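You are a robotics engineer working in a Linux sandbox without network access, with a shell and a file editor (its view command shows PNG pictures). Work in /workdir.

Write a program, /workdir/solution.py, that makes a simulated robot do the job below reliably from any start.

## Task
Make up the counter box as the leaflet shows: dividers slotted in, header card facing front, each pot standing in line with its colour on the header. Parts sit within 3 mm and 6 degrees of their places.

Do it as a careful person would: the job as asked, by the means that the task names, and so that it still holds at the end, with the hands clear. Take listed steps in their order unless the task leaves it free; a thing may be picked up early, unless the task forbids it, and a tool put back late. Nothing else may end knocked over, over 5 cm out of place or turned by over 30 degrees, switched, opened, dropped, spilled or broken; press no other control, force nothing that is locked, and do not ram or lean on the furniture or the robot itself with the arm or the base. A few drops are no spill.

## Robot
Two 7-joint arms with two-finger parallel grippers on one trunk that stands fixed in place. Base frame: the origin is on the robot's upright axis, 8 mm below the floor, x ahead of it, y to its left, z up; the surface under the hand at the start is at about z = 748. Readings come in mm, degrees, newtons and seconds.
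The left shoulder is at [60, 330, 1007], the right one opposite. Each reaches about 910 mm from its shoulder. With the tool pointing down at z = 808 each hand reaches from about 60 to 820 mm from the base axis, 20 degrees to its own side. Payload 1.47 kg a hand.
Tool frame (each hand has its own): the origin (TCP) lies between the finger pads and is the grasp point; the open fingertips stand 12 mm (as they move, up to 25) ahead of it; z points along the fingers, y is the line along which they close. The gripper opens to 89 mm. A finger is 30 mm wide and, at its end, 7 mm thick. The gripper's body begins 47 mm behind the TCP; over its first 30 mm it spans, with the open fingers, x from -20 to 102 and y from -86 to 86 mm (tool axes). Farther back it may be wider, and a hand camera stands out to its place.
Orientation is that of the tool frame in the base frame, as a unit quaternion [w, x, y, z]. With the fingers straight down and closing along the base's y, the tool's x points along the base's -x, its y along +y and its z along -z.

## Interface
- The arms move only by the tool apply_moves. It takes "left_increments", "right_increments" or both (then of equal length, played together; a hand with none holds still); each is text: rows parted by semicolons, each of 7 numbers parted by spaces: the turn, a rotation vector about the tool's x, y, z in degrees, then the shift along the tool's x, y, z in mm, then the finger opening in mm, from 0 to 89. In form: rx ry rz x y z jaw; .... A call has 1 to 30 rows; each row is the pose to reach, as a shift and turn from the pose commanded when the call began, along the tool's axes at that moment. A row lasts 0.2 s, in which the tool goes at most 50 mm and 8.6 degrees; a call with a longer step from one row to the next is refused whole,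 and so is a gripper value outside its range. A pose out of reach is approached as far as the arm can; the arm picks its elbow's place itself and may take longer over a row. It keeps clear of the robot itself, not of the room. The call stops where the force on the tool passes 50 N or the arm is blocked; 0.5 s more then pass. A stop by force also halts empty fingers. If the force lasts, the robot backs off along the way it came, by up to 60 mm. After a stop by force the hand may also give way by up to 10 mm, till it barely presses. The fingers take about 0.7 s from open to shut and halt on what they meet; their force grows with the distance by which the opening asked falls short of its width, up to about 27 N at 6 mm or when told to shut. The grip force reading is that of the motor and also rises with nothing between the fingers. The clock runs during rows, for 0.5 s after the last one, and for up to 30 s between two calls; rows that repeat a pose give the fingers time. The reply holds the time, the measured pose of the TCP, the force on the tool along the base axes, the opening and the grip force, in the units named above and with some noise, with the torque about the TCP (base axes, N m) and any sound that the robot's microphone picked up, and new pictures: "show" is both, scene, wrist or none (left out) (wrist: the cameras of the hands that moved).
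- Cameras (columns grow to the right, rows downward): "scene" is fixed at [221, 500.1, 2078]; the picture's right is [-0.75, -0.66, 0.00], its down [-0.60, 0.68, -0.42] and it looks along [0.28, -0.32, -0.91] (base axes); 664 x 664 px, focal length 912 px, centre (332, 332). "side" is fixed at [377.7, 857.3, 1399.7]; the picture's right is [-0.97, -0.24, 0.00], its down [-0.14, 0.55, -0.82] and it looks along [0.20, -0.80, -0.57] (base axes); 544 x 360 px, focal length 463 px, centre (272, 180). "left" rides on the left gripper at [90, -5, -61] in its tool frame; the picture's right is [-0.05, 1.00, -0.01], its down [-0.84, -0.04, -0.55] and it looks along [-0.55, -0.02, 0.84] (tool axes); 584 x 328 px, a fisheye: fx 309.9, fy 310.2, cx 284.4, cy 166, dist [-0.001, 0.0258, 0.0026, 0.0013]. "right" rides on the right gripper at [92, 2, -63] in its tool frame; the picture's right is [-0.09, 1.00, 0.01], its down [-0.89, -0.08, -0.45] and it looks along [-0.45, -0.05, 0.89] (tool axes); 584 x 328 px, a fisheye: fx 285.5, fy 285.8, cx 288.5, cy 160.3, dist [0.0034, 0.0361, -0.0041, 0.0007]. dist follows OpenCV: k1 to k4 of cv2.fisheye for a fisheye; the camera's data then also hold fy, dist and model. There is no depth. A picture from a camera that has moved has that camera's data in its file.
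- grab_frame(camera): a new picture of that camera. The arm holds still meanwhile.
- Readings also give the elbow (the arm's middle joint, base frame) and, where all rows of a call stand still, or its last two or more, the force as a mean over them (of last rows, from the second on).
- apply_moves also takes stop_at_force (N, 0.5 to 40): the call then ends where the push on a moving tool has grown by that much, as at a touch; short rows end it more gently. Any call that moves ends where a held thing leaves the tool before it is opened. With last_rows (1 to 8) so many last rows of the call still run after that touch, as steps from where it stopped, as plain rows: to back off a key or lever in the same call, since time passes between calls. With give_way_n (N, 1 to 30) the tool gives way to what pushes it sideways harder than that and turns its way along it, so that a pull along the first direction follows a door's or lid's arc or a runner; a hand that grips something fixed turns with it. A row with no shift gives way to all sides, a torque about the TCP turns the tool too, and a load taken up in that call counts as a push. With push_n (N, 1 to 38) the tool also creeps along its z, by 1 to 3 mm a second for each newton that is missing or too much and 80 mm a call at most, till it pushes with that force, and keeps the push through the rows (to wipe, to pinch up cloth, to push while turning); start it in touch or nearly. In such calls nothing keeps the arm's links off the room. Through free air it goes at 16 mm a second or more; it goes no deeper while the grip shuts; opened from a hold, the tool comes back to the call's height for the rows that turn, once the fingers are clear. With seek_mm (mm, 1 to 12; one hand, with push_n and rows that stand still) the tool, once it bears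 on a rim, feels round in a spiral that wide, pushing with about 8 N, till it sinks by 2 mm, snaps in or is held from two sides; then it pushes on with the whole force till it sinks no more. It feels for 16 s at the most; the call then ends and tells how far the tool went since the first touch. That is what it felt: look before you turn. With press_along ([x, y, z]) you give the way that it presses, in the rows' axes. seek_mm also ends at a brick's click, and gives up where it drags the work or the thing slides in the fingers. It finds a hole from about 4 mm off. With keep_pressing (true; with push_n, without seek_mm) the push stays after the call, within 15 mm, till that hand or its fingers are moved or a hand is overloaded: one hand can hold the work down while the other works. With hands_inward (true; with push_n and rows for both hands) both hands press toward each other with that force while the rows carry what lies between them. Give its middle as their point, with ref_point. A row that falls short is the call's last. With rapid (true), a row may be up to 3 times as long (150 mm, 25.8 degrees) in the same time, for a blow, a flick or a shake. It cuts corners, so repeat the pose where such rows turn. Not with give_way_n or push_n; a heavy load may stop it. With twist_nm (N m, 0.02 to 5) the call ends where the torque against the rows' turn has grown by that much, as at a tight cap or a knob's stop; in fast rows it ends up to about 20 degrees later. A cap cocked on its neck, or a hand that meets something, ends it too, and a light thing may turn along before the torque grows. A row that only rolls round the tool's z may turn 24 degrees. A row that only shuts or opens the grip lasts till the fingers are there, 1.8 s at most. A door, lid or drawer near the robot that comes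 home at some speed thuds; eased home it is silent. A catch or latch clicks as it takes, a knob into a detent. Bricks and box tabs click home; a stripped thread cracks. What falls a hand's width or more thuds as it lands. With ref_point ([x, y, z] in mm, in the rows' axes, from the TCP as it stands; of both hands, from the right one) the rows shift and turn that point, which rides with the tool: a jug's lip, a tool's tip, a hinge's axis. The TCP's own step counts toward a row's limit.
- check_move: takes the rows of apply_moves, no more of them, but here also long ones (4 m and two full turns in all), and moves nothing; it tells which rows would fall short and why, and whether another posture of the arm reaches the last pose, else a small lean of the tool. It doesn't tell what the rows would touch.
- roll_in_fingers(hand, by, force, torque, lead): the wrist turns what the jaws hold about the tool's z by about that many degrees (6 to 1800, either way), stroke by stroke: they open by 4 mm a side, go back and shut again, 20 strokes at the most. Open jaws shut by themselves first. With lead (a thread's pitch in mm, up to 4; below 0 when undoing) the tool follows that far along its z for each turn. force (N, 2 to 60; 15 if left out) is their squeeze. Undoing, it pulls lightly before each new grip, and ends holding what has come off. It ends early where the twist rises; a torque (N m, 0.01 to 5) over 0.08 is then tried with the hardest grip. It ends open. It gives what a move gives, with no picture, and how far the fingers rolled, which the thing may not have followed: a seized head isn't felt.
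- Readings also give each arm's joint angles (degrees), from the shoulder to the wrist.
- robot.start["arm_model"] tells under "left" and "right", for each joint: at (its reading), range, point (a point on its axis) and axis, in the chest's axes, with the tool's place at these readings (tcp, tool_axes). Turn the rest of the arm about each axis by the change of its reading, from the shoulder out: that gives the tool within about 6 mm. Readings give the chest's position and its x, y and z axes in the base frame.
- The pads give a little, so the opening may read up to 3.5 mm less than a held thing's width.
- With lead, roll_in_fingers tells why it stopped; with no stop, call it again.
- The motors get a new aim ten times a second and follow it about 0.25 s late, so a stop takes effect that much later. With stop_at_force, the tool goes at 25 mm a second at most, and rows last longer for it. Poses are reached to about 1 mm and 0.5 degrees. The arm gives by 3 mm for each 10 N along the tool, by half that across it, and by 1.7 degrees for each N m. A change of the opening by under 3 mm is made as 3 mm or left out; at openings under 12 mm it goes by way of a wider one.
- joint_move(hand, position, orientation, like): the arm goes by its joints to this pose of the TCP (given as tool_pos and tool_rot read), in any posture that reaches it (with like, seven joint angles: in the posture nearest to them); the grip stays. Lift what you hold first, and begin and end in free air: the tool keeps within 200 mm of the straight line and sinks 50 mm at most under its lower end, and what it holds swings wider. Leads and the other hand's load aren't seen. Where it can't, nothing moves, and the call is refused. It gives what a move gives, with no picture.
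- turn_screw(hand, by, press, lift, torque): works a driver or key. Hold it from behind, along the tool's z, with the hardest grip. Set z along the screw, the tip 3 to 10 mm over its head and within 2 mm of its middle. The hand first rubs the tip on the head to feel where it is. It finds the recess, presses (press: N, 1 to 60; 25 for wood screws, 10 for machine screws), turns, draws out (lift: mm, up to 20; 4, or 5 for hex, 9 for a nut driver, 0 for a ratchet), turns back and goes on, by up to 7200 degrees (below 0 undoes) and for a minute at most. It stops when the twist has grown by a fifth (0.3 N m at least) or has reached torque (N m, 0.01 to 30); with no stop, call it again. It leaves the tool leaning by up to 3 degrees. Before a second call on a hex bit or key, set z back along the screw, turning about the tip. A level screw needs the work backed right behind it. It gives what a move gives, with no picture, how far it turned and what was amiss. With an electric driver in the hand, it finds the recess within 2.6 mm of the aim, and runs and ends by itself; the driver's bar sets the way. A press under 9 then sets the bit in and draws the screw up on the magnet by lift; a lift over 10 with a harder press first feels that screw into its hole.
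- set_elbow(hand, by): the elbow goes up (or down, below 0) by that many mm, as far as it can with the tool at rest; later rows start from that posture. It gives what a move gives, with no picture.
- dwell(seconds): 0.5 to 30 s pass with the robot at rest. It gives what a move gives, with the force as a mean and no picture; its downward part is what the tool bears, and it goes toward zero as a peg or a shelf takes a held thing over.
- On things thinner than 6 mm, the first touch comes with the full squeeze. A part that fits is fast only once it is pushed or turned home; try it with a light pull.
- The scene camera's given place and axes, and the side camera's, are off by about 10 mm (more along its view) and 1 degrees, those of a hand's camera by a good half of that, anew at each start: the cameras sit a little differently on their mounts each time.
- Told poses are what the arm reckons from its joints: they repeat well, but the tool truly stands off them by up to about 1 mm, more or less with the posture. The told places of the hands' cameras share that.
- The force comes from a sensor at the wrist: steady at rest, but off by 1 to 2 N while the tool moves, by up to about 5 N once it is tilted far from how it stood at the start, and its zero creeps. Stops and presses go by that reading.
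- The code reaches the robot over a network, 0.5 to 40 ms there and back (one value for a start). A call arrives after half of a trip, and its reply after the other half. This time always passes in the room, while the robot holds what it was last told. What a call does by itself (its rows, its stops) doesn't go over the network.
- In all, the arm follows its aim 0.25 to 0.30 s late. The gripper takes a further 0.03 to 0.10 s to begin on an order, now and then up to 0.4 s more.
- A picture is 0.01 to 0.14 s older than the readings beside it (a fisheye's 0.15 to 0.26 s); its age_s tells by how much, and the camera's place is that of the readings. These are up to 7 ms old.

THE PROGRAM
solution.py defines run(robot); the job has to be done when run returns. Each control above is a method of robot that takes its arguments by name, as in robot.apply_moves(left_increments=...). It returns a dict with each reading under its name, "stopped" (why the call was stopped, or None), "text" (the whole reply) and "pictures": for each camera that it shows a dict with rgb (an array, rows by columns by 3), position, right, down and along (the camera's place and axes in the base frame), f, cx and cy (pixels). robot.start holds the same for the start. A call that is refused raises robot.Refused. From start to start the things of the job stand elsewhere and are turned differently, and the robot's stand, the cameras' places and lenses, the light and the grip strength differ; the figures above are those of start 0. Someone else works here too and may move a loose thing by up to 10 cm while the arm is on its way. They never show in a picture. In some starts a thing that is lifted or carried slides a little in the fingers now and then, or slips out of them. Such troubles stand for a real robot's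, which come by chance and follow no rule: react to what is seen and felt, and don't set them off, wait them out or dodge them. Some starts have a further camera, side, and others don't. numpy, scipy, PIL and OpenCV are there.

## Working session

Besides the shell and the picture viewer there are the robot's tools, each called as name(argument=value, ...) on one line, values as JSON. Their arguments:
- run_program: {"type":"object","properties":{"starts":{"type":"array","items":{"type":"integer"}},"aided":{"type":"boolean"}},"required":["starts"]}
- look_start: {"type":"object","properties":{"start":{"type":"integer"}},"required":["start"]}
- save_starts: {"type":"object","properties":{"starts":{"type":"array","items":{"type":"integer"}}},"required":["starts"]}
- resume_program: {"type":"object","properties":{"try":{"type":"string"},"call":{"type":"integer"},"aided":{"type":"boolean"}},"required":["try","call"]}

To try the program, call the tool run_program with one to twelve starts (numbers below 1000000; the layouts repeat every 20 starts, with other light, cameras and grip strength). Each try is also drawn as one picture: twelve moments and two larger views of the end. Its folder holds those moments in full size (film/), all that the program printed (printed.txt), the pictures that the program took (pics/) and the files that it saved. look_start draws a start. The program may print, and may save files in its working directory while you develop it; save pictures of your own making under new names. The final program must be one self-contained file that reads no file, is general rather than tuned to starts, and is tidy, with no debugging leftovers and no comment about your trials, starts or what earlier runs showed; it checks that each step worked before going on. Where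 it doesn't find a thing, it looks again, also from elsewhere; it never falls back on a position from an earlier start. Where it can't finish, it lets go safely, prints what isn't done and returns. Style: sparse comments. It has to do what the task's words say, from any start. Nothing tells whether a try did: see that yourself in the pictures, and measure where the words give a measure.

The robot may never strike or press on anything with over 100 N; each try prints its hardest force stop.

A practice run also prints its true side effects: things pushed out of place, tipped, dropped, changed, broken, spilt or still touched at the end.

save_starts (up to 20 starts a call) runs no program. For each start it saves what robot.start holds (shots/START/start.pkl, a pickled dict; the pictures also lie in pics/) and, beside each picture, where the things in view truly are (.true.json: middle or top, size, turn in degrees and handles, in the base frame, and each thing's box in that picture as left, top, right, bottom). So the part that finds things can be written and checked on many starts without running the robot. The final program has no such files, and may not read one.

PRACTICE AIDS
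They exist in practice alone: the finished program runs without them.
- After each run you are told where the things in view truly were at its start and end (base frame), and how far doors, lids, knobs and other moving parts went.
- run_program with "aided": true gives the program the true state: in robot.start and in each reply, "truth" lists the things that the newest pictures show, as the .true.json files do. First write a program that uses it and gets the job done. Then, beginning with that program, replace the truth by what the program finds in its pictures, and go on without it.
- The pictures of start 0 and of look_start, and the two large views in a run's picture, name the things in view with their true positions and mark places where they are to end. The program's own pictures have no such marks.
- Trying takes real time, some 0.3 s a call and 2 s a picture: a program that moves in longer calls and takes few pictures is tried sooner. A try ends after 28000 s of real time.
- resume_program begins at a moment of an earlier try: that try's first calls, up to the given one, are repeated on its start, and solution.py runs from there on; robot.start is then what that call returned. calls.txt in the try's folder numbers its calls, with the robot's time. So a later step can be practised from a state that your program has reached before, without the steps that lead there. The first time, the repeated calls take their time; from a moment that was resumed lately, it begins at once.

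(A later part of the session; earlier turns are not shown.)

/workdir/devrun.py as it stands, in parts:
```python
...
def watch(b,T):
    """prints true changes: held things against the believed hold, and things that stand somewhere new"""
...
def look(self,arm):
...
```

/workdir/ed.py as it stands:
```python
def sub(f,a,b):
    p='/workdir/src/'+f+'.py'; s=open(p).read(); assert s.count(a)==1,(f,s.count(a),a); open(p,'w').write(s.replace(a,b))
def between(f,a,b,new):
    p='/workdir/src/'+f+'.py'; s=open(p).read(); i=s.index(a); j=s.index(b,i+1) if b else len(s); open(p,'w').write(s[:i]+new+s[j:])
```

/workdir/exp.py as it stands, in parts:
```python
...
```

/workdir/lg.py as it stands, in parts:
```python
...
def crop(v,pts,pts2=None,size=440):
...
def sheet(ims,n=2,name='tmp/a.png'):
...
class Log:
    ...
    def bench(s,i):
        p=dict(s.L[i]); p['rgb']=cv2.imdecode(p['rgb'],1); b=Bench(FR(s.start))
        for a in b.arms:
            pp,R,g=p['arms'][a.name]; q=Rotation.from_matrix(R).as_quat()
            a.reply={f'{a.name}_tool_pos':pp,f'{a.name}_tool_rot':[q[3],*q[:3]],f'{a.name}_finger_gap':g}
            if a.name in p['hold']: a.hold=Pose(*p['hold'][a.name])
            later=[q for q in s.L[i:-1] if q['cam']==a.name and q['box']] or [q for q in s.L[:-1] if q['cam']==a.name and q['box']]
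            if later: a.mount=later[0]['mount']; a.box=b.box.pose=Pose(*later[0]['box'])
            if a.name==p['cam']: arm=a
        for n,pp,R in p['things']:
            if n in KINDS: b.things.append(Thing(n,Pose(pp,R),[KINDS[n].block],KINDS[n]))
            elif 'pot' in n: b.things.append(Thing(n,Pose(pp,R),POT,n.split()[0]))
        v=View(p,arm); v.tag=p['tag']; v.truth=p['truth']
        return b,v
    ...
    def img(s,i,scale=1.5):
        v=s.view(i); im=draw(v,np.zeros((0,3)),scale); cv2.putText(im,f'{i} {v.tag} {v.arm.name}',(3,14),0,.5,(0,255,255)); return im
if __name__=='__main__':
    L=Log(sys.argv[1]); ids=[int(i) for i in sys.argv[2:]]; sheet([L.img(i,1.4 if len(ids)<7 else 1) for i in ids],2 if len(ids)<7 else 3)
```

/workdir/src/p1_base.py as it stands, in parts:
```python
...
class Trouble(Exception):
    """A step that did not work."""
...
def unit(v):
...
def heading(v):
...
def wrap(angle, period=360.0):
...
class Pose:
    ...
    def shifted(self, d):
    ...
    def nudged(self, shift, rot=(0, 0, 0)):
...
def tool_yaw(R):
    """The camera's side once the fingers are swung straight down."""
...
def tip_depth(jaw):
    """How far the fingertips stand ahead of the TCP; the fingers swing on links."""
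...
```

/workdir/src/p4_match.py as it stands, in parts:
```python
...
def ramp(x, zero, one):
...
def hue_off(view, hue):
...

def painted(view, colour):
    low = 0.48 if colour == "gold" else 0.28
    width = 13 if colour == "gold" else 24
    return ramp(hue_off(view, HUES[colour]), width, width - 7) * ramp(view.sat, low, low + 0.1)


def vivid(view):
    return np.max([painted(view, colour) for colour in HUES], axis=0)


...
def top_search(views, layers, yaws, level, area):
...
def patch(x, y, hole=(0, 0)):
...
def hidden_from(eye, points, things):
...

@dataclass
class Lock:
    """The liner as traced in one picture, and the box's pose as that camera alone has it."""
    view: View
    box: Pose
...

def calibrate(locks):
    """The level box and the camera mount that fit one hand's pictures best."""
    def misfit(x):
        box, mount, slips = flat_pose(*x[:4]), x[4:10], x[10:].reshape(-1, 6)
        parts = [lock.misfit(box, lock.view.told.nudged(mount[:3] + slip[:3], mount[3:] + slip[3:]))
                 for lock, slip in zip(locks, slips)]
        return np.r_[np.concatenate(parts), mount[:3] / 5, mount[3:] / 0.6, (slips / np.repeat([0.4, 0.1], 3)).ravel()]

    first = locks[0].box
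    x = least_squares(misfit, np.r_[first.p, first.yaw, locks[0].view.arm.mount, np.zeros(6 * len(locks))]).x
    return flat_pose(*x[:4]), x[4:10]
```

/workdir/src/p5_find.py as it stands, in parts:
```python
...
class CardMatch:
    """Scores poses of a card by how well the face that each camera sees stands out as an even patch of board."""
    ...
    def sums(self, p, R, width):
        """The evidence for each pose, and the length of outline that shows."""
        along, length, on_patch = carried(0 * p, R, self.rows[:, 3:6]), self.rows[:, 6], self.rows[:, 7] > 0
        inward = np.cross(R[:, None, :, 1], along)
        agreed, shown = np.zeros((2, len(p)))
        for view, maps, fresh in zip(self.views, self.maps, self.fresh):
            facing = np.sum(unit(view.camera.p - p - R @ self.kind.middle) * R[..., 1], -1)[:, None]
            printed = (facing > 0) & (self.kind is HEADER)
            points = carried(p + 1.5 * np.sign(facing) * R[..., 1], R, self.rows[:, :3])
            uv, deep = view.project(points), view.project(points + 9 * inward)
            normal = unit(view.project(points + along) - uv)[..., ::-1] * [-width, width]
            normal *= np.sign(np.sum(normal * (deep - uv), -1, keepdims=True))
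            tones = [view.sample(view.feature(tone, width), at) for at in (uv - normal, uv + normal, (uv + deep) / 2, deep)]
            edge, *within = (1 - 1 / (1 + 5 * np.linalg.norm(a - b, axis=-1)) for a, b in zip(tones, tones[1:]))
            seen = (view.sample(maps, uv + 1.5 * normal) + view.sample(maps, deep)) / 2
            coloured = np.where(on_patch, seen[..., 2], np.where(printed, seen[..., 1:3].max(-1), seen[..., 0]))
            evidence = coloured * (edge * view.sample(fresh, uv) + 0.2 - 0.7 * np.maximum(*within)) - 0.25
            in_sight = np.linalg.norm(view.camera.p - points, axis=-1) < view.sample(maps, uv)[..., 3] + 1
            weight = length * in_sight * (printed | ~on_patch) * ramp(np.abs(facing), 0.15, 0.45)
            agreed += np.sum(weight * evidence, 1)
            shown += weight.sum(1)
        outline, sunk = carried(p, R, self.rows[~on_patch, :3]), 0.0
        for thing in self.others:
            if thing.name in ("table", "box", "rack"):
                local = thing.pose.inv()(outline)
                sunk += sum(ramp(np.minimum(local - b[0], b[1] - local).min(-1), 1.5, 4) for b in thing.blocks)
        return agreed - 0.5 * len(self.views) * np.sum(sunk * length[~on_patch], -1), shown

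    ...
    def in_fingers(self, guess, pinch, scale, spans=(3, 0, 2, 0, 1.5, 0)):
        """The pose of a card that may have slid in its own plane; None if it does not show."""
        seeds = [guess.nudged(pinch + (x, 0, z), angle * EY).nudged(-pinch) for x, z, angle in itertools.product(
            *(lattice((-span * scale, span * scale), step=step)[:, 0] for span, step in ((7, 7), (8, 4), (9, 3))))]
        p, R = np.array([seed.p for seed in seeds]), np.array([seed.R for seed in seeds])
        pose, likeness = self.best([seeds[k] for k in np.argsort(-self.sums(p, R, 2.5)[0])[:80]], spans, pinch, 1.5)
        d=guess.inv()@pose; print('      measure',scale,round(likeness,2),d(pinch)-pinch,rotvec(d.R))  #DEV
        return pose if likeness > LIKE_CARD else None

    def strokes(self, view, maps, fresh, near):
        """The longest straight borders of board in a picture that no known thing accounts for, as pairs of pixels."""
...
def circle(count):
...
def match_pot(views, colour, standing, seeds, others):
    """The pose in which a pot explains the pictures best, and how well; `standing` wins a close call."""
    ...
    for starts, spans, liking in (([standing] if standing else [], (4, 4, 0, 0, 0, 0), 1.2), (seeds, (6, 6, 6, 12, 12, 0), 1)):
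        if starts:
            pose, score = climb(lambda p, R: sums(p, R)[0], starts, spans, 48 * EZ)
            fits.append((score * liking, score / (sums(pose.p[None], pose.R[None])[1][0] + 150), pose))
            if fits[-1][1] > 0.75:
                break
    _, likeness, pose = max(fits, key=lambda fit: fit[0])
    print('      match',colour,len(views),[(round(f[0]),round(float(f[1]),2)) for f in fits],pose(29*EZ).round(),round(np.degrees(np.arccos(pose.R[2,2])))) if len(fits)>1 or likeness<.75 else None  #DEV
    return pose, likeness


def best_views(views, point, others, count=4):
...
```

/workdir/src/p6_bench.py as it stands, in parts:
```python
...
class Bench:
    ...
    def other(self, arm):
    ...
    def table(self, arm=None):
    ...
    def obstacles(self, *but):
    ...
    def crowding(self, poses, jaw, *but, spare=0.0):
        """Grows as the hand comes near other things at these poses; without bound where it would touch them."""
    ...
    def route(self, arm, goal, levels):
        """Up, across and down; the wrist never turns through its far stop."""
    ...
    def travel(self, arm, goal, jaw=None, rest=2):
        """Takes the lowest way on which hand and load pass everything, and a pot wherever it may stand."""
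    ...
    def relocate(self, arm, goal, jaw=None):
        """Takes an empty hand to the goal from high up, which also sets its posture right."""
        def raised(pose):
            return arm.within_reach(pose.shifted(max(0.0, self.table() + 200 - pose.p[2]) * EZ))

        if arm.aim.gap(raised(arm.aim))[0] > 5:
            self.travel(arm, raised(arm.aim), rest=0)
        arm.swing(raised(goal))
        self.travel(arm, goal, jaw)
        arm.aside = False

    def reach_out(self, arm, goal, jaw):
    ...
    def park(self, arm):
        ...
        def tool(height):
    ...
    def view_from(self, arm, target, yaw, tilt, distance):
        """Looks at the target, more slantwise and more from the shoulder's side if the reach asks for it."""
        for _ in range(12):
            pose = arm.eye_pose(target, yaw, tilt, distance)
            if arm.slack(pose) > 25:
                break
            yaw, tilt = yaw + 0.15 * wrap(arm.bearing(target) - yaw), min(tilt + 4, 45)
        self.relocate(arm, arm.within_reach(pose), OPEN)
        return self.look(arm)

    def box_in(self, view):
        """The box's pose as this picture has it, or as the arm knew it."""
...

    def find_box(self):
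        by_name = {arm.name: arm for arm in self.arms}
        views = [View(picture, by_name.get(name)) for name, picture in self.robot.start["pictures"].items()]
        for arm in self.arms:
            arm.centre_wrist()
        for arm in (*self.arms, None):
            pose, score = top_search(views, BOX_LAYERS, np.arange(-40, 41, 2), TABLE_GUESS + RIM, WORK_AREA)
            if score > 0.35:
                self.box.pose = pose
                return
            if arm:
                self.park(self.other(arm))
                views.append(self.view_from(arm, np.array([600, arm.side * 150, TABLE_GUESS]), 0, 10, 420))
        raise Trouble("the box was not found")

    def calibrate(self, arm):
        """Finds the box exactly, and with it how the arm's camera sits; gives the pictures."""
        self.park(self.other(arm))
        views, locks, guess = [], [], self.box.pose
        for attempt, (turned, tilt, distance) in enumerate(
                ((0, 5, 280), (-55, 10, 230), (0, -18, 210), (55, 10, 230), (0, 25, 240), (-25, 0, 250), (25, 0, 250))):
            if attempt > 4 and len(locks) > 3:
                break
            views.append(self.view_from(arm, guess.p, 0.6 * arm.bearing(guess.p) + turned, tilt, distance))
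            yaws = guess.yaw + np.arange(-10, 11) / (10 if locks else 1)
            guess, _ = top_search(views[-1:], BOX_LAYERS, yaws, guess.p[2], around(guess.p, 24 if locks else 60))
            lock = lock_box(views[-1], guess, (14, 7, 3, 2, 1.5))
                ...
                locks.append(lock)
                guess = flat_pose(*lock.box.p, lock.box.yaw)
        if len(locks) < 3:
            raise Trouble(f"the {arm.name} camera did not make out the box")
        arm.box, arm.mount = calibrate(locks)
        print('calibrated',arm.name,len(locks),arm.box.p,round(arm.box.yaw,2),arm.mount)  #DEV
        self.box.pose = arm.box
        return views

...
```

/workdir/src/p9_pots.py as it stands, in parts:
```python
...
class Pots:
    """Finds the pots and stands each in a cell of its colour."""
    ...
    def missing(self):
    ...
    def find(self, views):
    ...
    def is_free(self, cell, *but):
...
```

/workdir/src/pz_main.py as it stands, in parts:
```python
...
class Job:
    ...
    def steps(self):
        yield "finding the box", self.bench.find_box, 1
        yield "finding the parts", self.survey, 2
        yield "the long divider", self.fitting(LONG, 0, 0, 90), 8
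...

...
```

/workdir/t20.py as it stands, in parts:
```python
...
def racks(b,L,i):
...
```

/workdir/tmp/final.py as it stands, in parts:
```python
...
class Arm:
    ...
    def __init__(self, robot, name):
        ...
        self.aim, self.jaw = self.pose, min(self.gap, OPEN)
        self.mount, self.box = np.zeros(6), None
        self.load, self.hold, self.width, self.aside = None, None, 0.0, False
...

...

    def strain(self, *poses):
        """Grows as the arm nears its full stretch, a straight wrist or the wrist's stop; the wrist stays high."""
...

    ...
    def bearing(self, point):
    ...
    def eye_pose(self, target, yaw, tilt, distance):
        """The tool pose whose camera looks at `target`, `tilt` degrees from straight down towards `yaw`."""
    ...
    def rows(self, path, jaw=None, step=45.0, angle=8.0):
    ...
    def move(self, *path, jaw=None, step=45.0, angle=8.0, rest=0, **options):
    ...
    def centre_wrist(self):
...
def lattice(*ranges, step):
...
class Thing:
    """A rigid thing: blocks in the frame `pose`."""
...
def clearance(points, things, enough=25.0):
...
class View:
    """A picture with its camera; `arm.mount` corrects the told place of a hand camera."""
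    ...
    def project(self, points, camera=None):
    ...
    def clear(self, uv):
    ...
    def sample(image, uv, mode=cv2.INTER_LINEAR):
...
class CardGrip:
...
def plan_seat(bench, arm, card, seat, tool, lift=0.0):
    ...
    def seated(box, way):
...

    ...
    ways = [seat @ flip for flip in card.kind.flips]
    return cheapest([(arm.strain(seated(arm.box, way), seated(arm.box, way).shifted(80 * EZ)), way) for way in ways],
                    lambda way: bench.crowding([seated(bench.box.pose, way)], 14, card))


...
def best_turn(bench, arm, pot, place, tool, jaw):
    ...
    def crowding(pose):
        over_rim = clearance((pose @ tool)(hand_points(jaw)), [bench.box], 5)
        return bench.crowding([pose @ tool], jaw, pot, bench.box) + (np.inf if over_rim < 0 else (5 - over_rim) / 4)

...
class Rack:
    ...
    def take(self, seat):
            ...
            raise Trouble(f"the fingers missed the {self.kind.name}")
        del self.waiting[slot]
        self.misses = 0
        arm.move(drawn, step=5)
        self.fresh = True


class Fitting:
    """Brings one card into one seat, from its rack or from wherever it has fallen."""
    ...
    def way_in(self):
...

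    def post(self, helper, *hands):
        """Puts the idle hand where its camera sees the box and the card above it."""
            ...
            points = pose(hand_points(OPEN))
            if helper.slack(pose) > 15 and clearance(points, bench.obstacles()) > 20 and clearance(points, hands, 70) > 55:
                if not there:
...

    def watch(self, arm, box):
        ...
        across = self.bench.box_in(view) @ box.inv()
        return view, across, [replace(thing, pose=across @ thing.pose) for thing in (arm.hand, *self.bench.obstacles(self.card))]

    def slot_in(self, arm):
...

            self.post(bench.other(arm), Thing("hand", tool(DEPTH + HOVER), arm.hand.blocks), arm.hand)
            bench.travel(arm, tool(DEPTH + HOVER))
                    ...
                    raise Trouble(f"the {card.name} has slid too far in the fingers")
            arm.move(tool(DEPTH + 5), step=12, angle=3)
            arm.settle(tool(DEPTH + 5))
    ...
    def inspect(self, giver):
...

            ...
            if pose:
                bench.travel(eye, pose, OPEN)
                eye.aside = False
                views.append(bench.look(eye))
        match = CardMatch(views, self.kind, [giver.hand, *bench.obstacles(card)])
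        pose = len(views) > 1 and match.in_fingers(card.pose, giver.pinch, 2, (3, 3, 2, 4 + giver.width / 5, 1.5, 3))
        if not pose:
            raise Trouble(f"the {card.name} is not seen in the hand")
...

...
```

```bash
cd /workdir && grep -h " measure 1" runs/016*/out.txt | awk '{printf "%s ",$3}'; echo; grep -h " seated" runs/016*/out.txt | awk '{printf "%s ",$2}'; echo; sed -n '/plan header/,$p' runs/016_start103/out.txt | grep -v "placed\|lock\|views_round" | cut -c1-150 | head -50; python - <<'E'
from lg import *
ims=[]
L=Log('016_start117'); ims+=[L.img(24,1.4),L.img(43,1.4)]
L=Log('016_start103'); ids=[i for i in range(len(L)) if L.L[i]['tag'] in('watch','inspect')][10:]; print(ids); ims+=[L.img(i,1.4) for i in ids[:4]]
sheet(ims)
E
```

```text
0.21 0.05 0.08 0.13 0.04 0.31 0.26 0.08 0.13 0.06 0.16 0.36 0.27 0.1 0.16 0.09 0.18 0.33 0.32 0.31 0.25 0.24 -0.04 0.03 0.04 0.09 0.29 0.18 0.06 0.09 0.09 0.2 0.37 0.16 0.02 0.18 0.0 0.09 0.16 0.17 0.29 0.3 0.33 0.32 
0.45 0.55 0.57 0.5 0.47 0.66 0.47 0.51 0.49 0.51 0.31 0.65 0.45 0.49 0.46 0.51 0.34 0.64 0.37 0.59 0.6 0.54 0.35 0.67 0.41 0.51 0.53 0.55 0.42 0.66 0.45 0.49 0.41 0.47 0.49 0.43 0.33 0.63 
   plan header card left 8.7 off 0.0 lean -25.0 tip 24 30 [58, 40, 68, 75]
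   pic 113 sight l call 577 t 767.3 [33, 17, -23, 127, 7, -17, 3]
      rack header card 0.98 0.6
   plan header card left 8.8 off 0.0 lean -25.0 tip 24 30 [57, 39, 67, 74]
   pic 114 take l call 580 t 772.4 [-21, 50, 36, 71, 5, 39, -111]
      hover 0.5 [0.   0.12 0.  ] -0.5
   drawn l t 780.7 F [-0.5, -0.3, 0.5] gap 2.8 slack 74 [-23, 46, 36, 78, 5, 42, -109] 
   pic 115 slot_in l call 589 t 787.6 [7, 53, 29, 45, 0, 76, -69]
   pic 116 watch r call 590 t 785.2 [22, -10, 6, 144, 50, 11, 121]
      measure 1 0.33 [-1.03  0.   -1.57] [-0.   -0.08  0.  ]
   inserted 8.5 42.2 l t 794.4 F [-0.6, -0.4, 0.7] gap 2.8 slack 25 [5, 52, 29, 55, 0, 67, -71] stopped in row 6 (left hand): the force on the tool ch
   pic 117 slot_in l call 599 t 797.3 [8, 53, 29, 44, 0, 76, -69]
   TRUE hold header card [-2.   0.4 -3. ] tilt 0
   pic 118 watch r call 600 t 785.2 [22, -10, 6, 144, 50, 11, 121]
   TRUE hold header card [-2.   0.4 -3. ] tilt 0
      measure 1 0.32 [-1.27  0.   -1.28] [-0.    0.35 -0.  ]
   inserted 7.1 40.7 l t 804.2 F [-0.6, -0.8, 0.7] gap 2.8 slack 27 [5, 52, 29, 55, 0, 66, -71] stopped in row 7 (left hand): the force on the tool ch
   pic 119 slot_in l call 609 t 807.2 [7, 53, 29, 45, 0, 76, -70]
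   TRUE hold header card [-1.7  0.4 -2.9] tilt 1
   pic 120 watch r call 610 t 785.2 [22, -10, 6, 144, 50, 11, 121]
   TRUE hold header card [-1.7  0.4 -2.9] tilt 1
      measure 1 0.31 [-1.26  0.   -1.14] [-0.    1.16  0.  ]
TROUBLE the header card has slid too far in the fingers
   show plan left 5.2 z [ 0.2  -0.35 -0.91] yaw -60 card up [0. 0. 1.] 1
   showing l t 814.9 F [-0.8, -0.2, 0.6] gap 2.8 slack 236 [-1, -6, 34, 123, 21, 42, -39] 
   pic 121 inspect r call 615 t 818.5 [-20, -24, 24, 135, 55, 67, 80]
   pic 122 inspect r call 617 t 820.8 [-16, 20, 27, 88, 29, 88, 66]
   pic 123 inspect r call 619 t 826.6 [9, -52, 45, 163, 24, 6, 14]
      measure 2 0.24 [ 0.92 -0.33 -2.42] [-0.16 -0.1  -0.45]
      ways [ 362.3 -317.3   70.7 -317.3]
   taken over r t 838.6 F [0.0, 0.1, 0.1] gap 2.8 slack 129 [-21, 19, 41, 96, 17, 75, 74] 
      tight way right 13.0 [np.float64(-7.2), np.float64(-5.2), np.float64(-8.0), np.float64(-10.2), np.float64(-9.4), np.float64(-8.7), np.float64(-9
   pic 124 slot_in r call 633 t 857.3 [-13, 36, 32, 77, 11, 62, 101]
   TRUE new header card [698. -14. 885.] yaw -94.0 tilt 5 [812.0, 958.0] in box [61. -2. 92.]
   pic 125 watch l call 634 t 854.6 [61, -3, -43, 132, 55, 28, 93]
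      measure 1 0.25 [  3.03  -0.   -13.21] [-0.    4.62  0.  ]
   inserted 0.0 1.1 r t 867.7 F [0.5, 0.4, 5.8] gap 3.2 slack 96 [-16, 40, 33, 85, 16, 51, 93] 
   pic 126 watch l call 645 t 854.6 [61, -3, -43, 132, 55, 28, 93]
      seated 0.64 [-0.    0.   -1.25] 0.0
The counter box is made up.
END ok GOOD long 0.9 short 0.7/1deg head 1.0 pot 2.0 pots 10
[116, 118, 120, 121, 122, 123, 125, 126]
```

View /workdir/tmp/a.png

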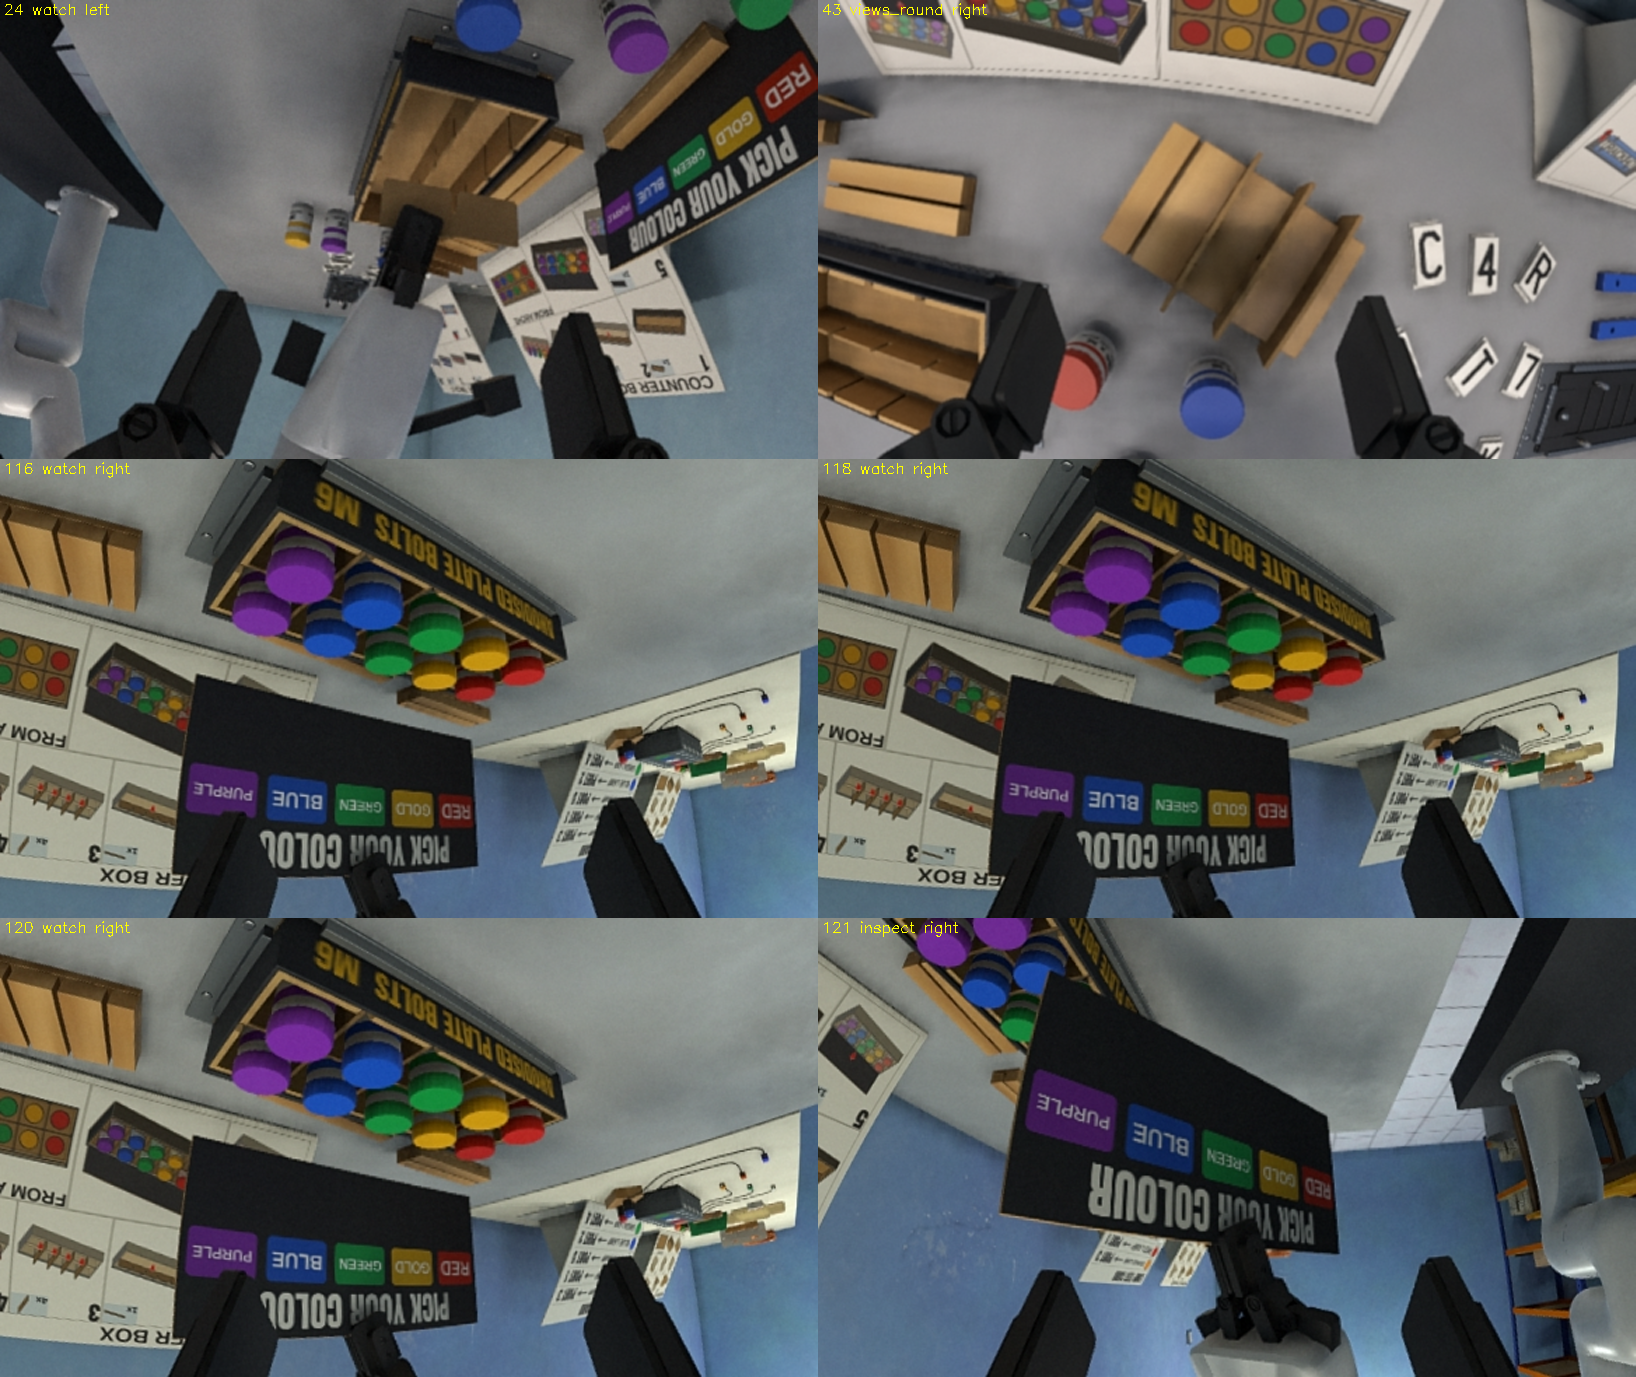

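```bash
cd /workdir && python - <<'E'
from ed import *
# A
sub('p4_match','''

@dataclass
class Lock:''','''ROUGH_BOX = [(BROWN, 0, patch(50, 128), 1.0), (BROWN, 0, patch(80, 159, (63, 142)), -0.5),
             (DARK, -10, patch(75, 154, (55, 134)), 0.5)]


@dataclass
class Lock:''')
between('p6_bench','    def find_box','    def calibrate','''    def spot_box(self, views):
        pose, score = top_search(views, ROUGH_BOX, np.arange(-40, 41, 4), TABLE_GUESS + RIM, WORK_AREA)
        if score > 0.65:
            self.box.pose = pose
        return score > 0.65

    def find_box(self):
        by_name = {arm.name: arm for arm in self.arms}
        views = [View(picture, by_name.get(name)) for name, picture in self.robot.start["pictures"].items()]
        for arm in self.arms:
            arm.centre_wrist()
        for arm in self.arms:
            if self.spot_box(views):
                return
            self.park(self.other(arm))
            views.append(self.view_from(arm, np.array([600, arm.side * 150, TABLE_GUESS]), 0, 10, 420))
        if not self.spot_box(views[-2:]):
            raise Trouble("the box was not found")

''')
sub('p6_bench','''        if len(locks) < 3:
''','''        if len(locks) < 3:
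            self.spot_box(views)
''')
sub('pz_main','self.survey, 2','self.survey, 3')
# B
between('p2_arm','    def strain','            bend =','''    def wrist(self, pose):
        """Where the forearm ends."""
        z = pose.R[:, 2]
        out = pose.p - self.shoulder
        return pose.p - WRIST_BACK * z - WRIST_SIDE * unit(out - out @ z * z)

    def strain(self, *poses):
        """Grows as the arm nears its full stretch, a straight wrist or the wrist's stop; the wrist stays high."""
        worst = 0.0
        for pose in poses:
            slack, z = self.slack(pose), pose.R[:, 2]
            wrist = pose.p - WRIST_BACK * z - self.shoulder
            rolled = abs(wrap(tool_yaw(pose.R) - heading(wrist)))
            if slack < 8 or rolled > 135 or self.wrist(pose)[2] < self.box.p[2] + 75:
                return np.inf
''')
between('p6_bench','        """Looks at the target, more','        self.relocate(arm, arm.within','''        """Looks at the target: more slantwise, more from the shoulder's side and from farther off as need be."""
        for _ in range(50):
            pose = arm.eye_pose(target, yaw, tilt, distance)
            if arm.wrist(pose)[2] < self.table() + 200 or arm.slack(pose) < 25 and tilt > 35:
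                distance += 12
            elif arm.slack(pose) < 25:
                yaw, tilt = yaw + 0.15 * wrap(arm.bearing(target) - yaw), tilt + 3
            else:
                break
''')
# C
sub('p6_bench','''        if arm.aim.gap(raised(arm.aim))[0] > 5:''','''        arm.aside = False
        if arm.aim.gap(raised(arm.aim))[0] > 5:''')
sub('p6_bench','''        self.travel(arm, goal, jaw)
        arm.aside = False
''','''        self.travel(arm, goal, jaw)
''')
sub('p8_cards','''                bench.travel(eye, pose, OPEN)
                eye.aside = False
''','''                eye.aside = False
                bench.travel(eye, pose, OPEN)
''')
# backdrop
sub('p5_find','("table", "box", "rack")','("table", "box", "rack", "backdrop")')
# G
sub('p7_plan','seated(arm.box, way).shifted(80 * EZ)','seated(arm.box, way).shifted((DEPTH + 10 - lift) * EZ)')
# H
sub('p8_cards','''        del self.waiting[slot]
        self.misses = 0
        arm.move(drawn, step=5)
        say(arm,'   drawn')  #DEV
        self.fresh = True
''','''        self.misses = 0
        arm.move(drawn, step=5)
        say(arm,'   drawn')  #DEV
        del self.waiting[slot]
        self.fresh = True
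''')
# I
sub('p7_plan','''        return bench.crowding([pose @ tool], jaw, pot, bench.box) + (np.inf if over_rim < 0 else (5 - over_rim) / 4)''',
'''        unseen = hidden_from((pose @ tool)(arm.lens.p - 35 * EZ), pose(15 * circle(6) + POT_HEIGHT * EZ), bench.obstacles(pot))
        return (bench.crowding([pose @ tool], jaw, pot, bench.box) + (np.inf if over_rim < 0 else (5 - over_rim) / 4)
                + 5 * unseen.mean())''')
E
sed -i "s/if q\['tag'\]!='measure' or/if q['tag'] not in('measure','watch') or/" t19.py
cat > t19.py <<'E'
"""in-hand measure on logged helper pictures"""
from lg import *
import io,contextlib
rng=np.random.default_rng(0); E={}; bad=[]
for d in sorted(glob.glob(f'runs/{sys.argv[1]}*/log.pkl')):
    run=d.split('/')[1]; L=Log(run)
    for i in range(len(L)):
        q=L.L[i]
        if q['tag'] not in('measure','watch') or not q['hold']: continue
        b,v=L.bench(i); arm=b.other(v.arm); guess=arm.pose@arm.hold
        card=min([t for t in b.things if isinstance(t.kind,Kind)],key=lambda t:t.pose.gap(guess)[0]); k=card.kind
        T=[t for t in q['truth'] if t['name']==k.name and np.linalg.norm(t['centre']-guess(k.middle))<30]
        if not T or k is not SHORT: continue
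        with contextlib.redirect_stdout(io.StringIO()): across=b.box_in(v)@arm.box.inv()
        others=[Thing(t.name,across@t.pose,t.blocks) for t in (arm.hand,*b.obstacles(card))]
        m=CardMatch([v],k,others); pinch=arm.hold.inv()(tip_depth(3)*EZ); res=[]
        for n in range(3):
            g=across@guess
            if n==1: g=g.nudged(pinch+rng.uniform(-6,6,3)*[1,0,1],rng.uniform(-7,7)*EY).nudged(-pinch)
            with contextlib.redirect_stdout(io.StringIO()): res.append(m.in_fingers(g,pinch,2.5 if n==2 else 1))
        P=across.inv()@res[0][0]; e=P.R.T@(P(k.middle)-T[0]['centre']); sp=[np.linalg.norm(r[0](k.middle)-res[0][0](k.middle))+r[0].gap(res[0][0])[1] for r in res[1:]]
        dd=guess.inv()@P; E.setdefault(k.name,[]).append([e[0],e[2],P.tilt-T[0]['tilt'],*sp,res[0][1]])
        if max(sp)>2.5 or np.abs(e).max()>3 or abs(P.tilt-T[0]['tilt'])>1.5: print(run,i,e.round(1),round(P.tilt,1),T[0]['tilt'],np.round(sp,1),[round(float(r[1]),2) for r in res]); bad.append(crop(v,res[0][0](m.rows[:,:3]),res[2][0](m.rows[:,:3])))
for k,v in E.items():
    v=np.array(v); print(k,len(v)); print(np.percentile(v,[0,10,50,90,100],axis=0).round(2))
if bad: sheet(bad[:9],3)
E
python - <<'E'
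from ed import *
sub('p5_find','''        """The pose of a card that may have slid in its own plane; None if it does not show."""''','''        """The pose of a card that may have slid in its own plane, and its mean evidence."""''')
sub('p5_find','''        return pose if likeness > LIKE_CARD else None

    def strokes''','''        return pose, likeness

    def strokes''')
E
(python t19.py 016 > tmp/o1.txt & python t19.py '01[45]' > tmp/o2.txt; wait); cat tmp/o1.txt tmp/o2.txt
```

```text
short divider 25
[[-0.95 -1.16 -1.14  0.01  0.01  0.04]
 [-0.85 -1.    0.03  0.02  0.05  0.08]
 [ 0.05  0.01  0.27  0.1   0.1   0.19]
 [ 1.01  0.79  0.87  0.16  0.17  0.28]
 [ 2.53  1.27  1.    0.28  0.19  0.31]]
015_start1 32 [-0.9  0.4 -1.2] 8.4 10 [0.1 0.2] [0.05, 0.09, 0.09]
015_start1 34 [-1.6  0.3  3.6] 10.4 16 [ 0.2 11.4] [-0.02, -0.02, 0.06]
015_start1 36 [-13.    0.   12.4] 0.2 22 [0.1 0.1] [-0.02, -0.02, -0.02]
015_start1 40 [-1.5 -0.1  9.9] 10.5 28 [0.2 0.4] [0.02, 0.02, 0.02]
short divider 50
[[-13.    -2.18 -21.78   0.01   0.03  -0.02]
 [ -0.97  -0.89   0.11   0.04   0.04   0.09]
 [ -0.01   0.01   0.33   0.09   0.09   0.2 ]
 [  1.04   0.98   0.87   0.19   0.21   0.3 ]
 [  2.44  12.45   1.18   0.26  11.36   0.35]]
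```

```bash
cd /workdir && python - <<'E'
from ed import *
between('p8_cards','    def post(self','        liked =','''    def post(self, arm, goal):
        """Puts the idle hand where it sees the box and the card above it, clear of the card's way there."""
        bench, helper, target = self.bench, self.bench.other(arm), self.bench.box.pose(45 * EZ)
        way = [arm.aim, *bench.route(arm, goal, (arm.aim.p[2], goal.p[2]))[::-3]]
        passing = [replace(thing, pose=pose @ hold) for pose in way for thing, hold in ((arm.hand, Pose()), (arm.load, arm.hold))]
''')
sub('p8_cards','clearance(points, hands, 70) > 55','clearance(points, passing, 70) > 55')
sub('p8_cards','''        return view, across, [replace(thing, pose=across @ thing.pose) for thing in (arm.hand, *self.bench.obstacles(self.card))]
''','''        others = self.bench.obstacles(self.card, *(rack.base for rack in self.racks.values()))
        return view, across, [replace(thing, pose=across @ thing.pose) for thing in (arm.hand, *others)]

    def measure(self, arm, box):
        """Takes note of how the card has slid in the fingers; tells whether it was seen."""
        view, across, others = self.watch(arm, box)
        match, guess = CardMatch([view], self.kind, others), across @ self.card.pose
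        pose, likeness = match.in_fingers(guess, arm.pinch, 1)
        if likeness < LIKE_CARD:
            pose, likeness = match.in_fingers(guess, arm.pinch, 2.5)
        if likeness > LIKE_CARD / 2 and (self.kind is not SHORT or max(pose.gap(guess)) > 2):
            arm.hold = (across @ arm.pose).inv() @ pose
        return likeness > LIKE_CARD / 2
''')
between('p8_cards','            self.post(bench.other(arm)','            arm.move(tool(DEPTH + 5)','''            self.post(arm, tool(DEPTH + HOVER))
            bench.travel(arm, tool(DEPTH + HOVER))
            card.pose, self.known_hold = arm.pose @ arm.hold, False
            box = bench.box_in(bench.look(arm))
            if not self.measure(arm, box) and (x or y) or not self.way_in():
                raise Trouble(f"the {card.name} has slid too far in the fingers")
''')
sub('p8_cards','''        pose = len(views) > 1 and match.in_fingers(card.pose, giver.pinch, 2, (3, 3, 2, 4 + giver.width / 5, 1.5, 3))
        if not pose:''','''        pose, likeness = match.in_fingers(card.pose, giver.pinch, 2.5, (3, 3, 2, 4 + giver.width / 5, 1.5, 3))
        if likeness < LIKE_CARD / 2:''')
sub('p8_cards','''        match = CardMatch(views, self.kind, [giver.hand''','''        if len(views) < 2:
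            raise Trouble(f"the other hand cannot get a look at the {card.name}")
        match = CardMatch(views, self.kind, [giver.hand''')
E
grep -n "inspect" -A1 runs/016_start101/out.txt | cut -c1-120; grep -n "measure 2 " -A4 runs/016_start101/out.txt | cut -c1-140
cat > t29.py <<'E'
"""gold against board in the surveys"""
from lg import *
import exp
def g(v): return v.sat+wrap(v.hue-41)/70
for d in sorted(glob.glob('runs/01[4-9]*/log.pkl')):
    run=d.split('/')[1]; L=Log(run); o=run
    if len(L)<17: continue
    for cam in('left','right'):
        ids=[i for i in range(len(L)) if L.L[i]['tag']=='calibrate' and L.L[i]['cam']==cam]; F=[]
        for i in ids:
            v=L.view(i); uv=v.project(v.arm.box(lattice((-50,50),(-128,128),(0,0),step=6))); F+=list(v.sample(g(v),uv[v.clear(uv)]))
        G=[];Bd=[];old=[]
        for i in [i for i in range(len(L)) if L.L[i]['tag'] in('calibrate','overview','views_round','pictures') and L.L[i]['cam']==cam][:22]:
            b,v=L.bench(i)
            for t in v.truth or []:
                if 'gold' in t['name'] and t['tilt']==0:
                    X=np.array(t['centre'])+[0,0,29]+10*circle(8); uv=v.project(X)
                    if v.clear(uv).all() and np.median(v.sample(hue_off(v,41),uv))<12: G.append(np.median(v.sample(g(v),uv))); old.append(v.sample(painted(v,'gold'),uv).mean())
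        if G: o+=f' | liner {np.percentile(F,[50,90])} gold {np.percentile(G,[0,15,50])} old {np.percentile(old,[0,15])}'
    print(o)
E
python t29.py
```

```text
133:   pic 54 inspect l call 250 t 351.3 [-15, -14, 32, 131, 48, 54, 90]
134-   TRUE hold short divider [2.2 0.  0.3] tilt 31
135:   pic 55 inspect l call 252 t 357.7 [6, -5, 23, 115, 26, 54, -63]
136-   TRUE hold short divider [2.2 0.  0.3] tilt 31
137:   pic 56 inspect l call 254 t 363.3 [-9, 17, 27, 96, 26, 77, 70]
138-   TRUE hold short divider [2.2 0.  0.3] tilt 31
139:      measure 2 0.24 [2.42 0.26 0.7 ] [-0.55 -0.1  -0.17]
140-      ways [109.9  93.1  93.1 109.9]
141-   taken over l t 376.9 F [-0.1, 1.6, 1.2] gap 3.3 slack 237 [0, 3, 25, 122, 40, 44, -155] 
142-   pic 57 slot_in l call 269 t 396.9 [45, 35, -7, 85, -7, 47, 42]
143-      lock left (128, array([-0.64, -0.67, -0.33]), array([ 0.07, -0.04, -0.08]))
014_start10 | liner [0.33 0.39] gold [0.56 0.6  0.71] old [1. 1.] | liner [0.42 0.51] gold [0.64 0.64 0.72] old [1. 1.]
014_start11 | liner [0.33 0.41] gold [0.58 0.62 0.71] old [1. 1.] | liner [0.36 0.46] gold [0.6  0.66 0.75] old [1. 1.]
014_start13 | liner [0.43 0.52] gold [0.56 0.64 0.72] old [0.87 1.  ] | liner [0.41 0.49] gold [0.55 0.65 0.68] old [0.78 1.  ]
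014_start14 | liner [0.43 0.52] gold [0.55 0.63 0.74] old [0.93 1.  ] | liner [0.31 0.4 ] gold [0.46 0.56 0.64] old [0.44 1.  ]
014_start5 | liner [0.36 0.44] gold [0.54 0.56 0.63] old [0.89 0.97] | liner [0.46 0.55] gold [0.57 0.7  0.76] old [0.99 1.  ]
014_start6 | liner [0.41 0.48] gold [0.52 0.6  0.68] old [0.93 1.  ] | liner [0.42 0.5 ] gold [0.54 0.65 0.69] old [1. 1.]
014_start7 | liner [0.45 0.53] gold [0.6  0.71 0.8 ] old [0.82 0.99] | liner [0.4  0.47] gold [0.71 0.73 0.76] old [0.65 1.  ]
014_start8 | liner [0.4  0.48] gold [0.6  0.66 0.78] old [1. 1.] | liner [0.34 0.43] gold [0.62 0.68 0.72] old [1. 1.]
015_start1 | liner [0.31 0.4 ] gold [0.63 0.72 0.8 ] old [1. 1.] | liner [0.27 0.37] gold [0.68 0.7  0.73] old [1. 1.]
015_start12 | liner [0.27 0.33] gold [0.44 0.58 0.64] old [0.3 1. ] | liner [0.29 0.36] gold [0.53 0.6  0.64] old [0.38 0.99]
015_start15 | liner [0.33 0.41] gold [0.52 0.59 0.73] old [0.62 0.99] | liner [0.3  0.38] gold [0.53 0.58 0.69] old [0.93 0.99]
015_start16 | liner [0.45 0.53] gold [0.6  0.61 0.76] old [1. 1.] | liner [0.39 0.48] gold [0.64 0.67 0.68] old [1. 1.]
015_start17 | liner [0.35 0.42] gold [0.71 0.76 0.8 ] old [0.99 1.  ] | liner [0.33 0.4 ] gold [0.61 0.63 0.73] old [0.92 1.  ]
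015_start18 | liner [0.34 0.42] gold [0.48 0.64 0.7 ] old [0.84 1.  ] | liner [0.36 0.43] gold [0.61 0.66 0.7 ] old [0.98 1.  ]
015_start2 | liner [0.39 0.49] gold [0.64 0.76 0.83] old [1. 1.] | liner [0.32 0.39] gold [0.58 0.64 0.75] old [0.99 1.  ]
015_start4 | liner [0.41 0.49] gold [0.54 0.61 0.74] old [0.47 0.51] | liner [0.37 0.44] gold [0.66 0.67 0.73] old [1. 1.]
015_start9 | liner [0.33 0.41] gold [0.49 0.61 0.7 ] old [0.86 1.  ] | liner [0.4  0.48] gold [0.63 0.72 0.78] old [1. 1.]
016_start101 | liner [0.26 0.32] gold [0.46 0.51 0.62] old [0.68 0.94] | liner [0.29 0.36] gold [0.57 0.57 0.63] old [1. 1.]
016_start102 | liner [0.35 0.42] gold [0.59 0.68 0.76] old [1. 1.] | liner [0.3  0.37] gold [0.58 0.66 0.7 ] old [1. 1.]
016_start103 | liner [0.36 0.43] gold [0.57 0.65 0.72] old [1. 1.] | liner [0.44 0.54] gold [0.68 0.72 0.8 ] old [1. 1.]
016_start104 | liner [0.42 0.5 ] gold [0.56 0.62 0.72] old [1. 1.] | liner [0.44 0.54] gold [0.63 0.65 0.75] old [1. 1.]
016_start113 | liner [0.33 0.4 ] gold [0.53 0.61 0.68] old [0.64 0.98] | liner [0.38 0.47] gold [0.61 0.72 0.75] old [1. 1.]
016_start117 | liner [0.38 0.46] gold [0.57 0.61 0.76] old [0.93 0.98] | liner [0.4  0.48] gold [0.67 0.67 0.68] old [1. 1.]
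016_start118 | liner [0.32 0.41] gold [0.57 0.63 0.74] old [1. 1.] | liner [0.38 0.47] gold [0.69 0.71 0.77] old [1. 1.]
```

```bash
cd /workdir && cat > t30.py <<'E'
"""all pots in all logged surveys"""
from lg import *
import io,contextlib
def surveys(pat):
  for d in sorted(glob.glob(f'runs/{pat}/log.pkl')):
    run=d.split('/')[1]; L=Log(run); tags=''.join({'calibrate':'c','overview':'o','views_round':'v','pictures':'v'}.get(p['tag'],'.') for p in L.L[:-1])
    import re; n=0
    for m in re.finditer('c{4,7}oooc{4,7}ooo|vvvooovvvooo',tags):
        n+=1
        if n>(7 if run in('015_start2','015_start16') else 4): break
        ids=list(range(*m.span())); b=L.bench(min(len(L)-1,ids[-1]+1) if tags[ids[0]]=='c' else ids[0])[0]; V=[L.view(i) for i in ids]
        for cam in('left','right'):
            C=[L.view(i) for i in range(len(L)) if L.L[i]['tag']=='calibrate' and L.L[i]['cam']==cam]
            if 'board_shade' in globals():
                s=board_shade(C,C[0].arm.box)
                for v in V:
                    if v.arm.name==cam: v.arm.board=s
        T={}
        for v in V: T.update({(t['name'],tuple(t['centre'])):t for t in v.truth if 'pot' in t['name']})
        yield run,ids,b,V,list(T.values())
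if __name__=='__main__':
  for run,ids,b,V,T in surveys(sys.argv[1]):
    P=Pots(b); t0=time.time()
    with contextlib.redirect_stdout(io.StringIO()):
        P.find(V); t1=time.time(); o=[]; lk=[]; fl=[0]
        for p in P.all:
            t=min([t for t in T if p.kind in t['name']],key=lambda t:np.linalg.norm(p.pose(29*EZ)-t['centre'])); e=np.linalg.norm(p.pose(29*EZ)-t['centre'])
            if e>4 or t['tilt']>3 or p.pose.tilt>3: o.append(f"[{p.kind} {e:.0f} {p.pose.tilt:.0f}/{t['tilt']}]")
            if p.kind=='gold' and p.pose.tilt<3: k=b.obstacles(p)[1:]; lk.append(match_pot(best_views(V,p.pose(61*EZ),k),'gold',p.pose,[],k)[1])
        for c in CELLS.values():
            if P.is_free(c): k=b.obstacles()[1:]; p=Pose(b.box.pose(c)); fl.append(match_pot(best_views(V,p(61*EZ),k),'gold',p,[],k)[1])
    print(run,ids[0],len(P.all),*o,P.missing() or '','gold',np.round(lk,2),'false',round(max(fl),2),f'{t1-t0:.0f}s',[(t['name'][:4],t['tilt']) for t in T if t['tilt']>3] if P.missing() else '')
E
python t30.py '016*' > tmp/o1.txt & sleep 5; python - <<'E'
from ed import *
between('p4_match','def painted','def vivid','''def golden(view):
    return view.sat + wrap(view.hue - HUES["gold"]) / 70


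def board_shade(views, box):
    """How golden the empty box looks to a camera; gold paint has to look more so."""
    points = box(lattice((-50, 50), (-128, 128), (0, 0), step=6))
    return np.median([view.sample(golden(view), view.project(points)) for view in views])


def painted(view, colour):
    if colour == "gold":
        return ramp(hue_off(view, 43), 16, 9) * ramp(golden(view) - view.arm.board, 0.04, 0.15) * ramp(view.sat, 0.28, 0.38)
    return ramp(hue_off(view, HUES[colour]), 24, 17) * ramp(view.sat, 0.28, 0.38)


''')
sub('p2_arm','self.mount, self.box = np.zeros(6), None','self.mount, self.box, self.board = np.zeros(6), None, None')
sub('p6_bench','''        self.box.pose = arm.box
''','''        self.box.pose, arm.board = arm.box, board_shade(views, arm.box)
''')
E
sed -i "s/if later: a.mount=/a.board=.37\n            if later: a.mount=/" lg.py
python t30.py '016*' > tmp/o2.txt; wait; paste -d'|' tmp/o1.txt <(cut -d' ' -f3- tmp/o2.txt)
```

```text
016_start101 0 10  gold [0.62 0.76] false 0 6s |10  gold [0.81 0.86] false 0 4s 
016_start101 35 10  gold [0.65 0.73] false 0 6s |10  gold [0.79 0.83] false 0 3s 
016_start102 0 10  gold [0.77 0.9 ] false 0 3s |10  gold [0.83 0.93] false 0 3s 
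016_start102 71 10  gold [0.83 0.84] false 0 3s |10  gold [0.84 0.85] false 0 3s 
016_start103 0 10  gold [0.82 0.83] false 0 3s |10  gold [0.84 0.84] false 0 3s 
016_start103 54 10  gold [0.83 0.83] false 0.53 3s |10  gold [0.82 0.83] false 0.54 3s 
016_start103 95 10  gold [0.84 0.87] false 0 4s |10  gold [0.84 0.88] false 0 3s 
016_start104 0 10  gold [0.75 0.84] false 0 6s |10  gold [0.67 0.82] false 0 6s 
016_start113 0 10  gold [0.56 0.82] false 0 6s |10  gold [0.8  0.89] false 0 3s 
016_start113 44 10  gold [0.81 0.82] false 0.26 3s |10  gold [0.82 0.84] false 0.3 3s 
016_start117 0 10  gold [0.64 0.84] false 0 6s |10  gold [0.75 0.88] false 0 6s 
016_start117 27 10  gold [0.68 0.77] false 0 6s |10  gold [0.77 0.84] false 0 5s 
016_start117 45 10  gold [0.67 0.76] false 0 6s |10  gold [0.78 0.83] false 0 6s 
016_start117 57 10  gold [0.69 0.74] false 0 6s |10  gold [0.78 0.83] false 0 6s 
016_start118 0 10  gold [0.83 0.84] false 0 4s |10  gold [0.87 0.87] false 0 4s 
```

```bash
cd /workdir && (python t30.py '015_start[29]' > tmp/o1.txt & python t30.py '015_start16' > tmp/o2.txt;  python t30.py '014*' >> tmp/o2.txt; wait); cat tmp/o1.txt tmp/o2.txt
```

```text
015_start2 0 10  gold [0.88 0.89] false 0 3s 
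015_start2 42 10  gold [0.88 0.89] false 0 3s 
015_start2 58 10 [gold 3 45/53]  gold [0.83] false 0 3s 
015_start2 81 10 [purple 1 89/89]  gold [0.82 0.85] false 0.27 4s 
015_start2 103 10 [green 2 85/85] [purple 1 89/89]  gold [0.81 0.85] false 0.29 4s 
015_start2 122 10 [purple 1 89/89]  gold [0.82 0.85] false 0 4s 
015_start2 135 10 [red 1 85/89] [purple 1 88/89]  gold [0.82 0.85] false 0 5s 
015_start9 0 10  gold [0.87 0.91] false 0 4s 
015_start9 45 9 ['gold'] gold [0.81] false 0.55 6s [('gold', 180)]
015_start9 79 9 [blue 1 87/89] ['gold'] gold [0.81] false 0 7s [('gold', 180), ('blue', 89)]
015_start9 107 9 [blue 1 87/89] ['gold'] gold [0.81] false 0 7s [('gold', 180), ('blue', 89)]
015_start16 0 10  gold [0.85 0.91] false 0 3s 
015_start16 47 9 ['gold'] gold [0.72] false 0 6s [('gold', 180)]
015_start16 81 8 ['gold', 'purple'] gold [0.8] false 0 8s [('gold', 180), ('purp', 180)]
015_start16 114 8 ['gold', 'purple'] gold [0.79] false 0 8s [('gold', 180), ('purp', 180)]
015_start16 138 8 ['gold', 'purple'] gold [0.8] false 0 8s [('gold', 180), ('purp', 180)]
015_start16 162 8 ['gold', 'purple'] gold [0.79] false 0 8s [('gold', 180), ('purp', 180)]
015_start16 186 8 ['gold', 'purple'] gold [0.79] false 0 8s [('gold', 180), ('purp', 180)]
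014_start10 0 10  gold [0.84 0.89] false 0 4s 
014_start11 0 10  gold [0.87 0.89] false 0 3s 
014_start13 0 10  gold [0.75 0.82] false 0 5s 
014_start14 0 10 [purple 4 0/0]  gold [0.73 0.89] false 0 3s 
014_start5 0 10  gold [0.64 0.81] false 0 5s 
014_start6 0 10  gold [0.77 0.9 ] false 0 3s 
014_start7 0 10  gold [0.81 0.89] false 0 3s 
014_start8 0 10  gold [0.8  0.85] false 0 3s 
```

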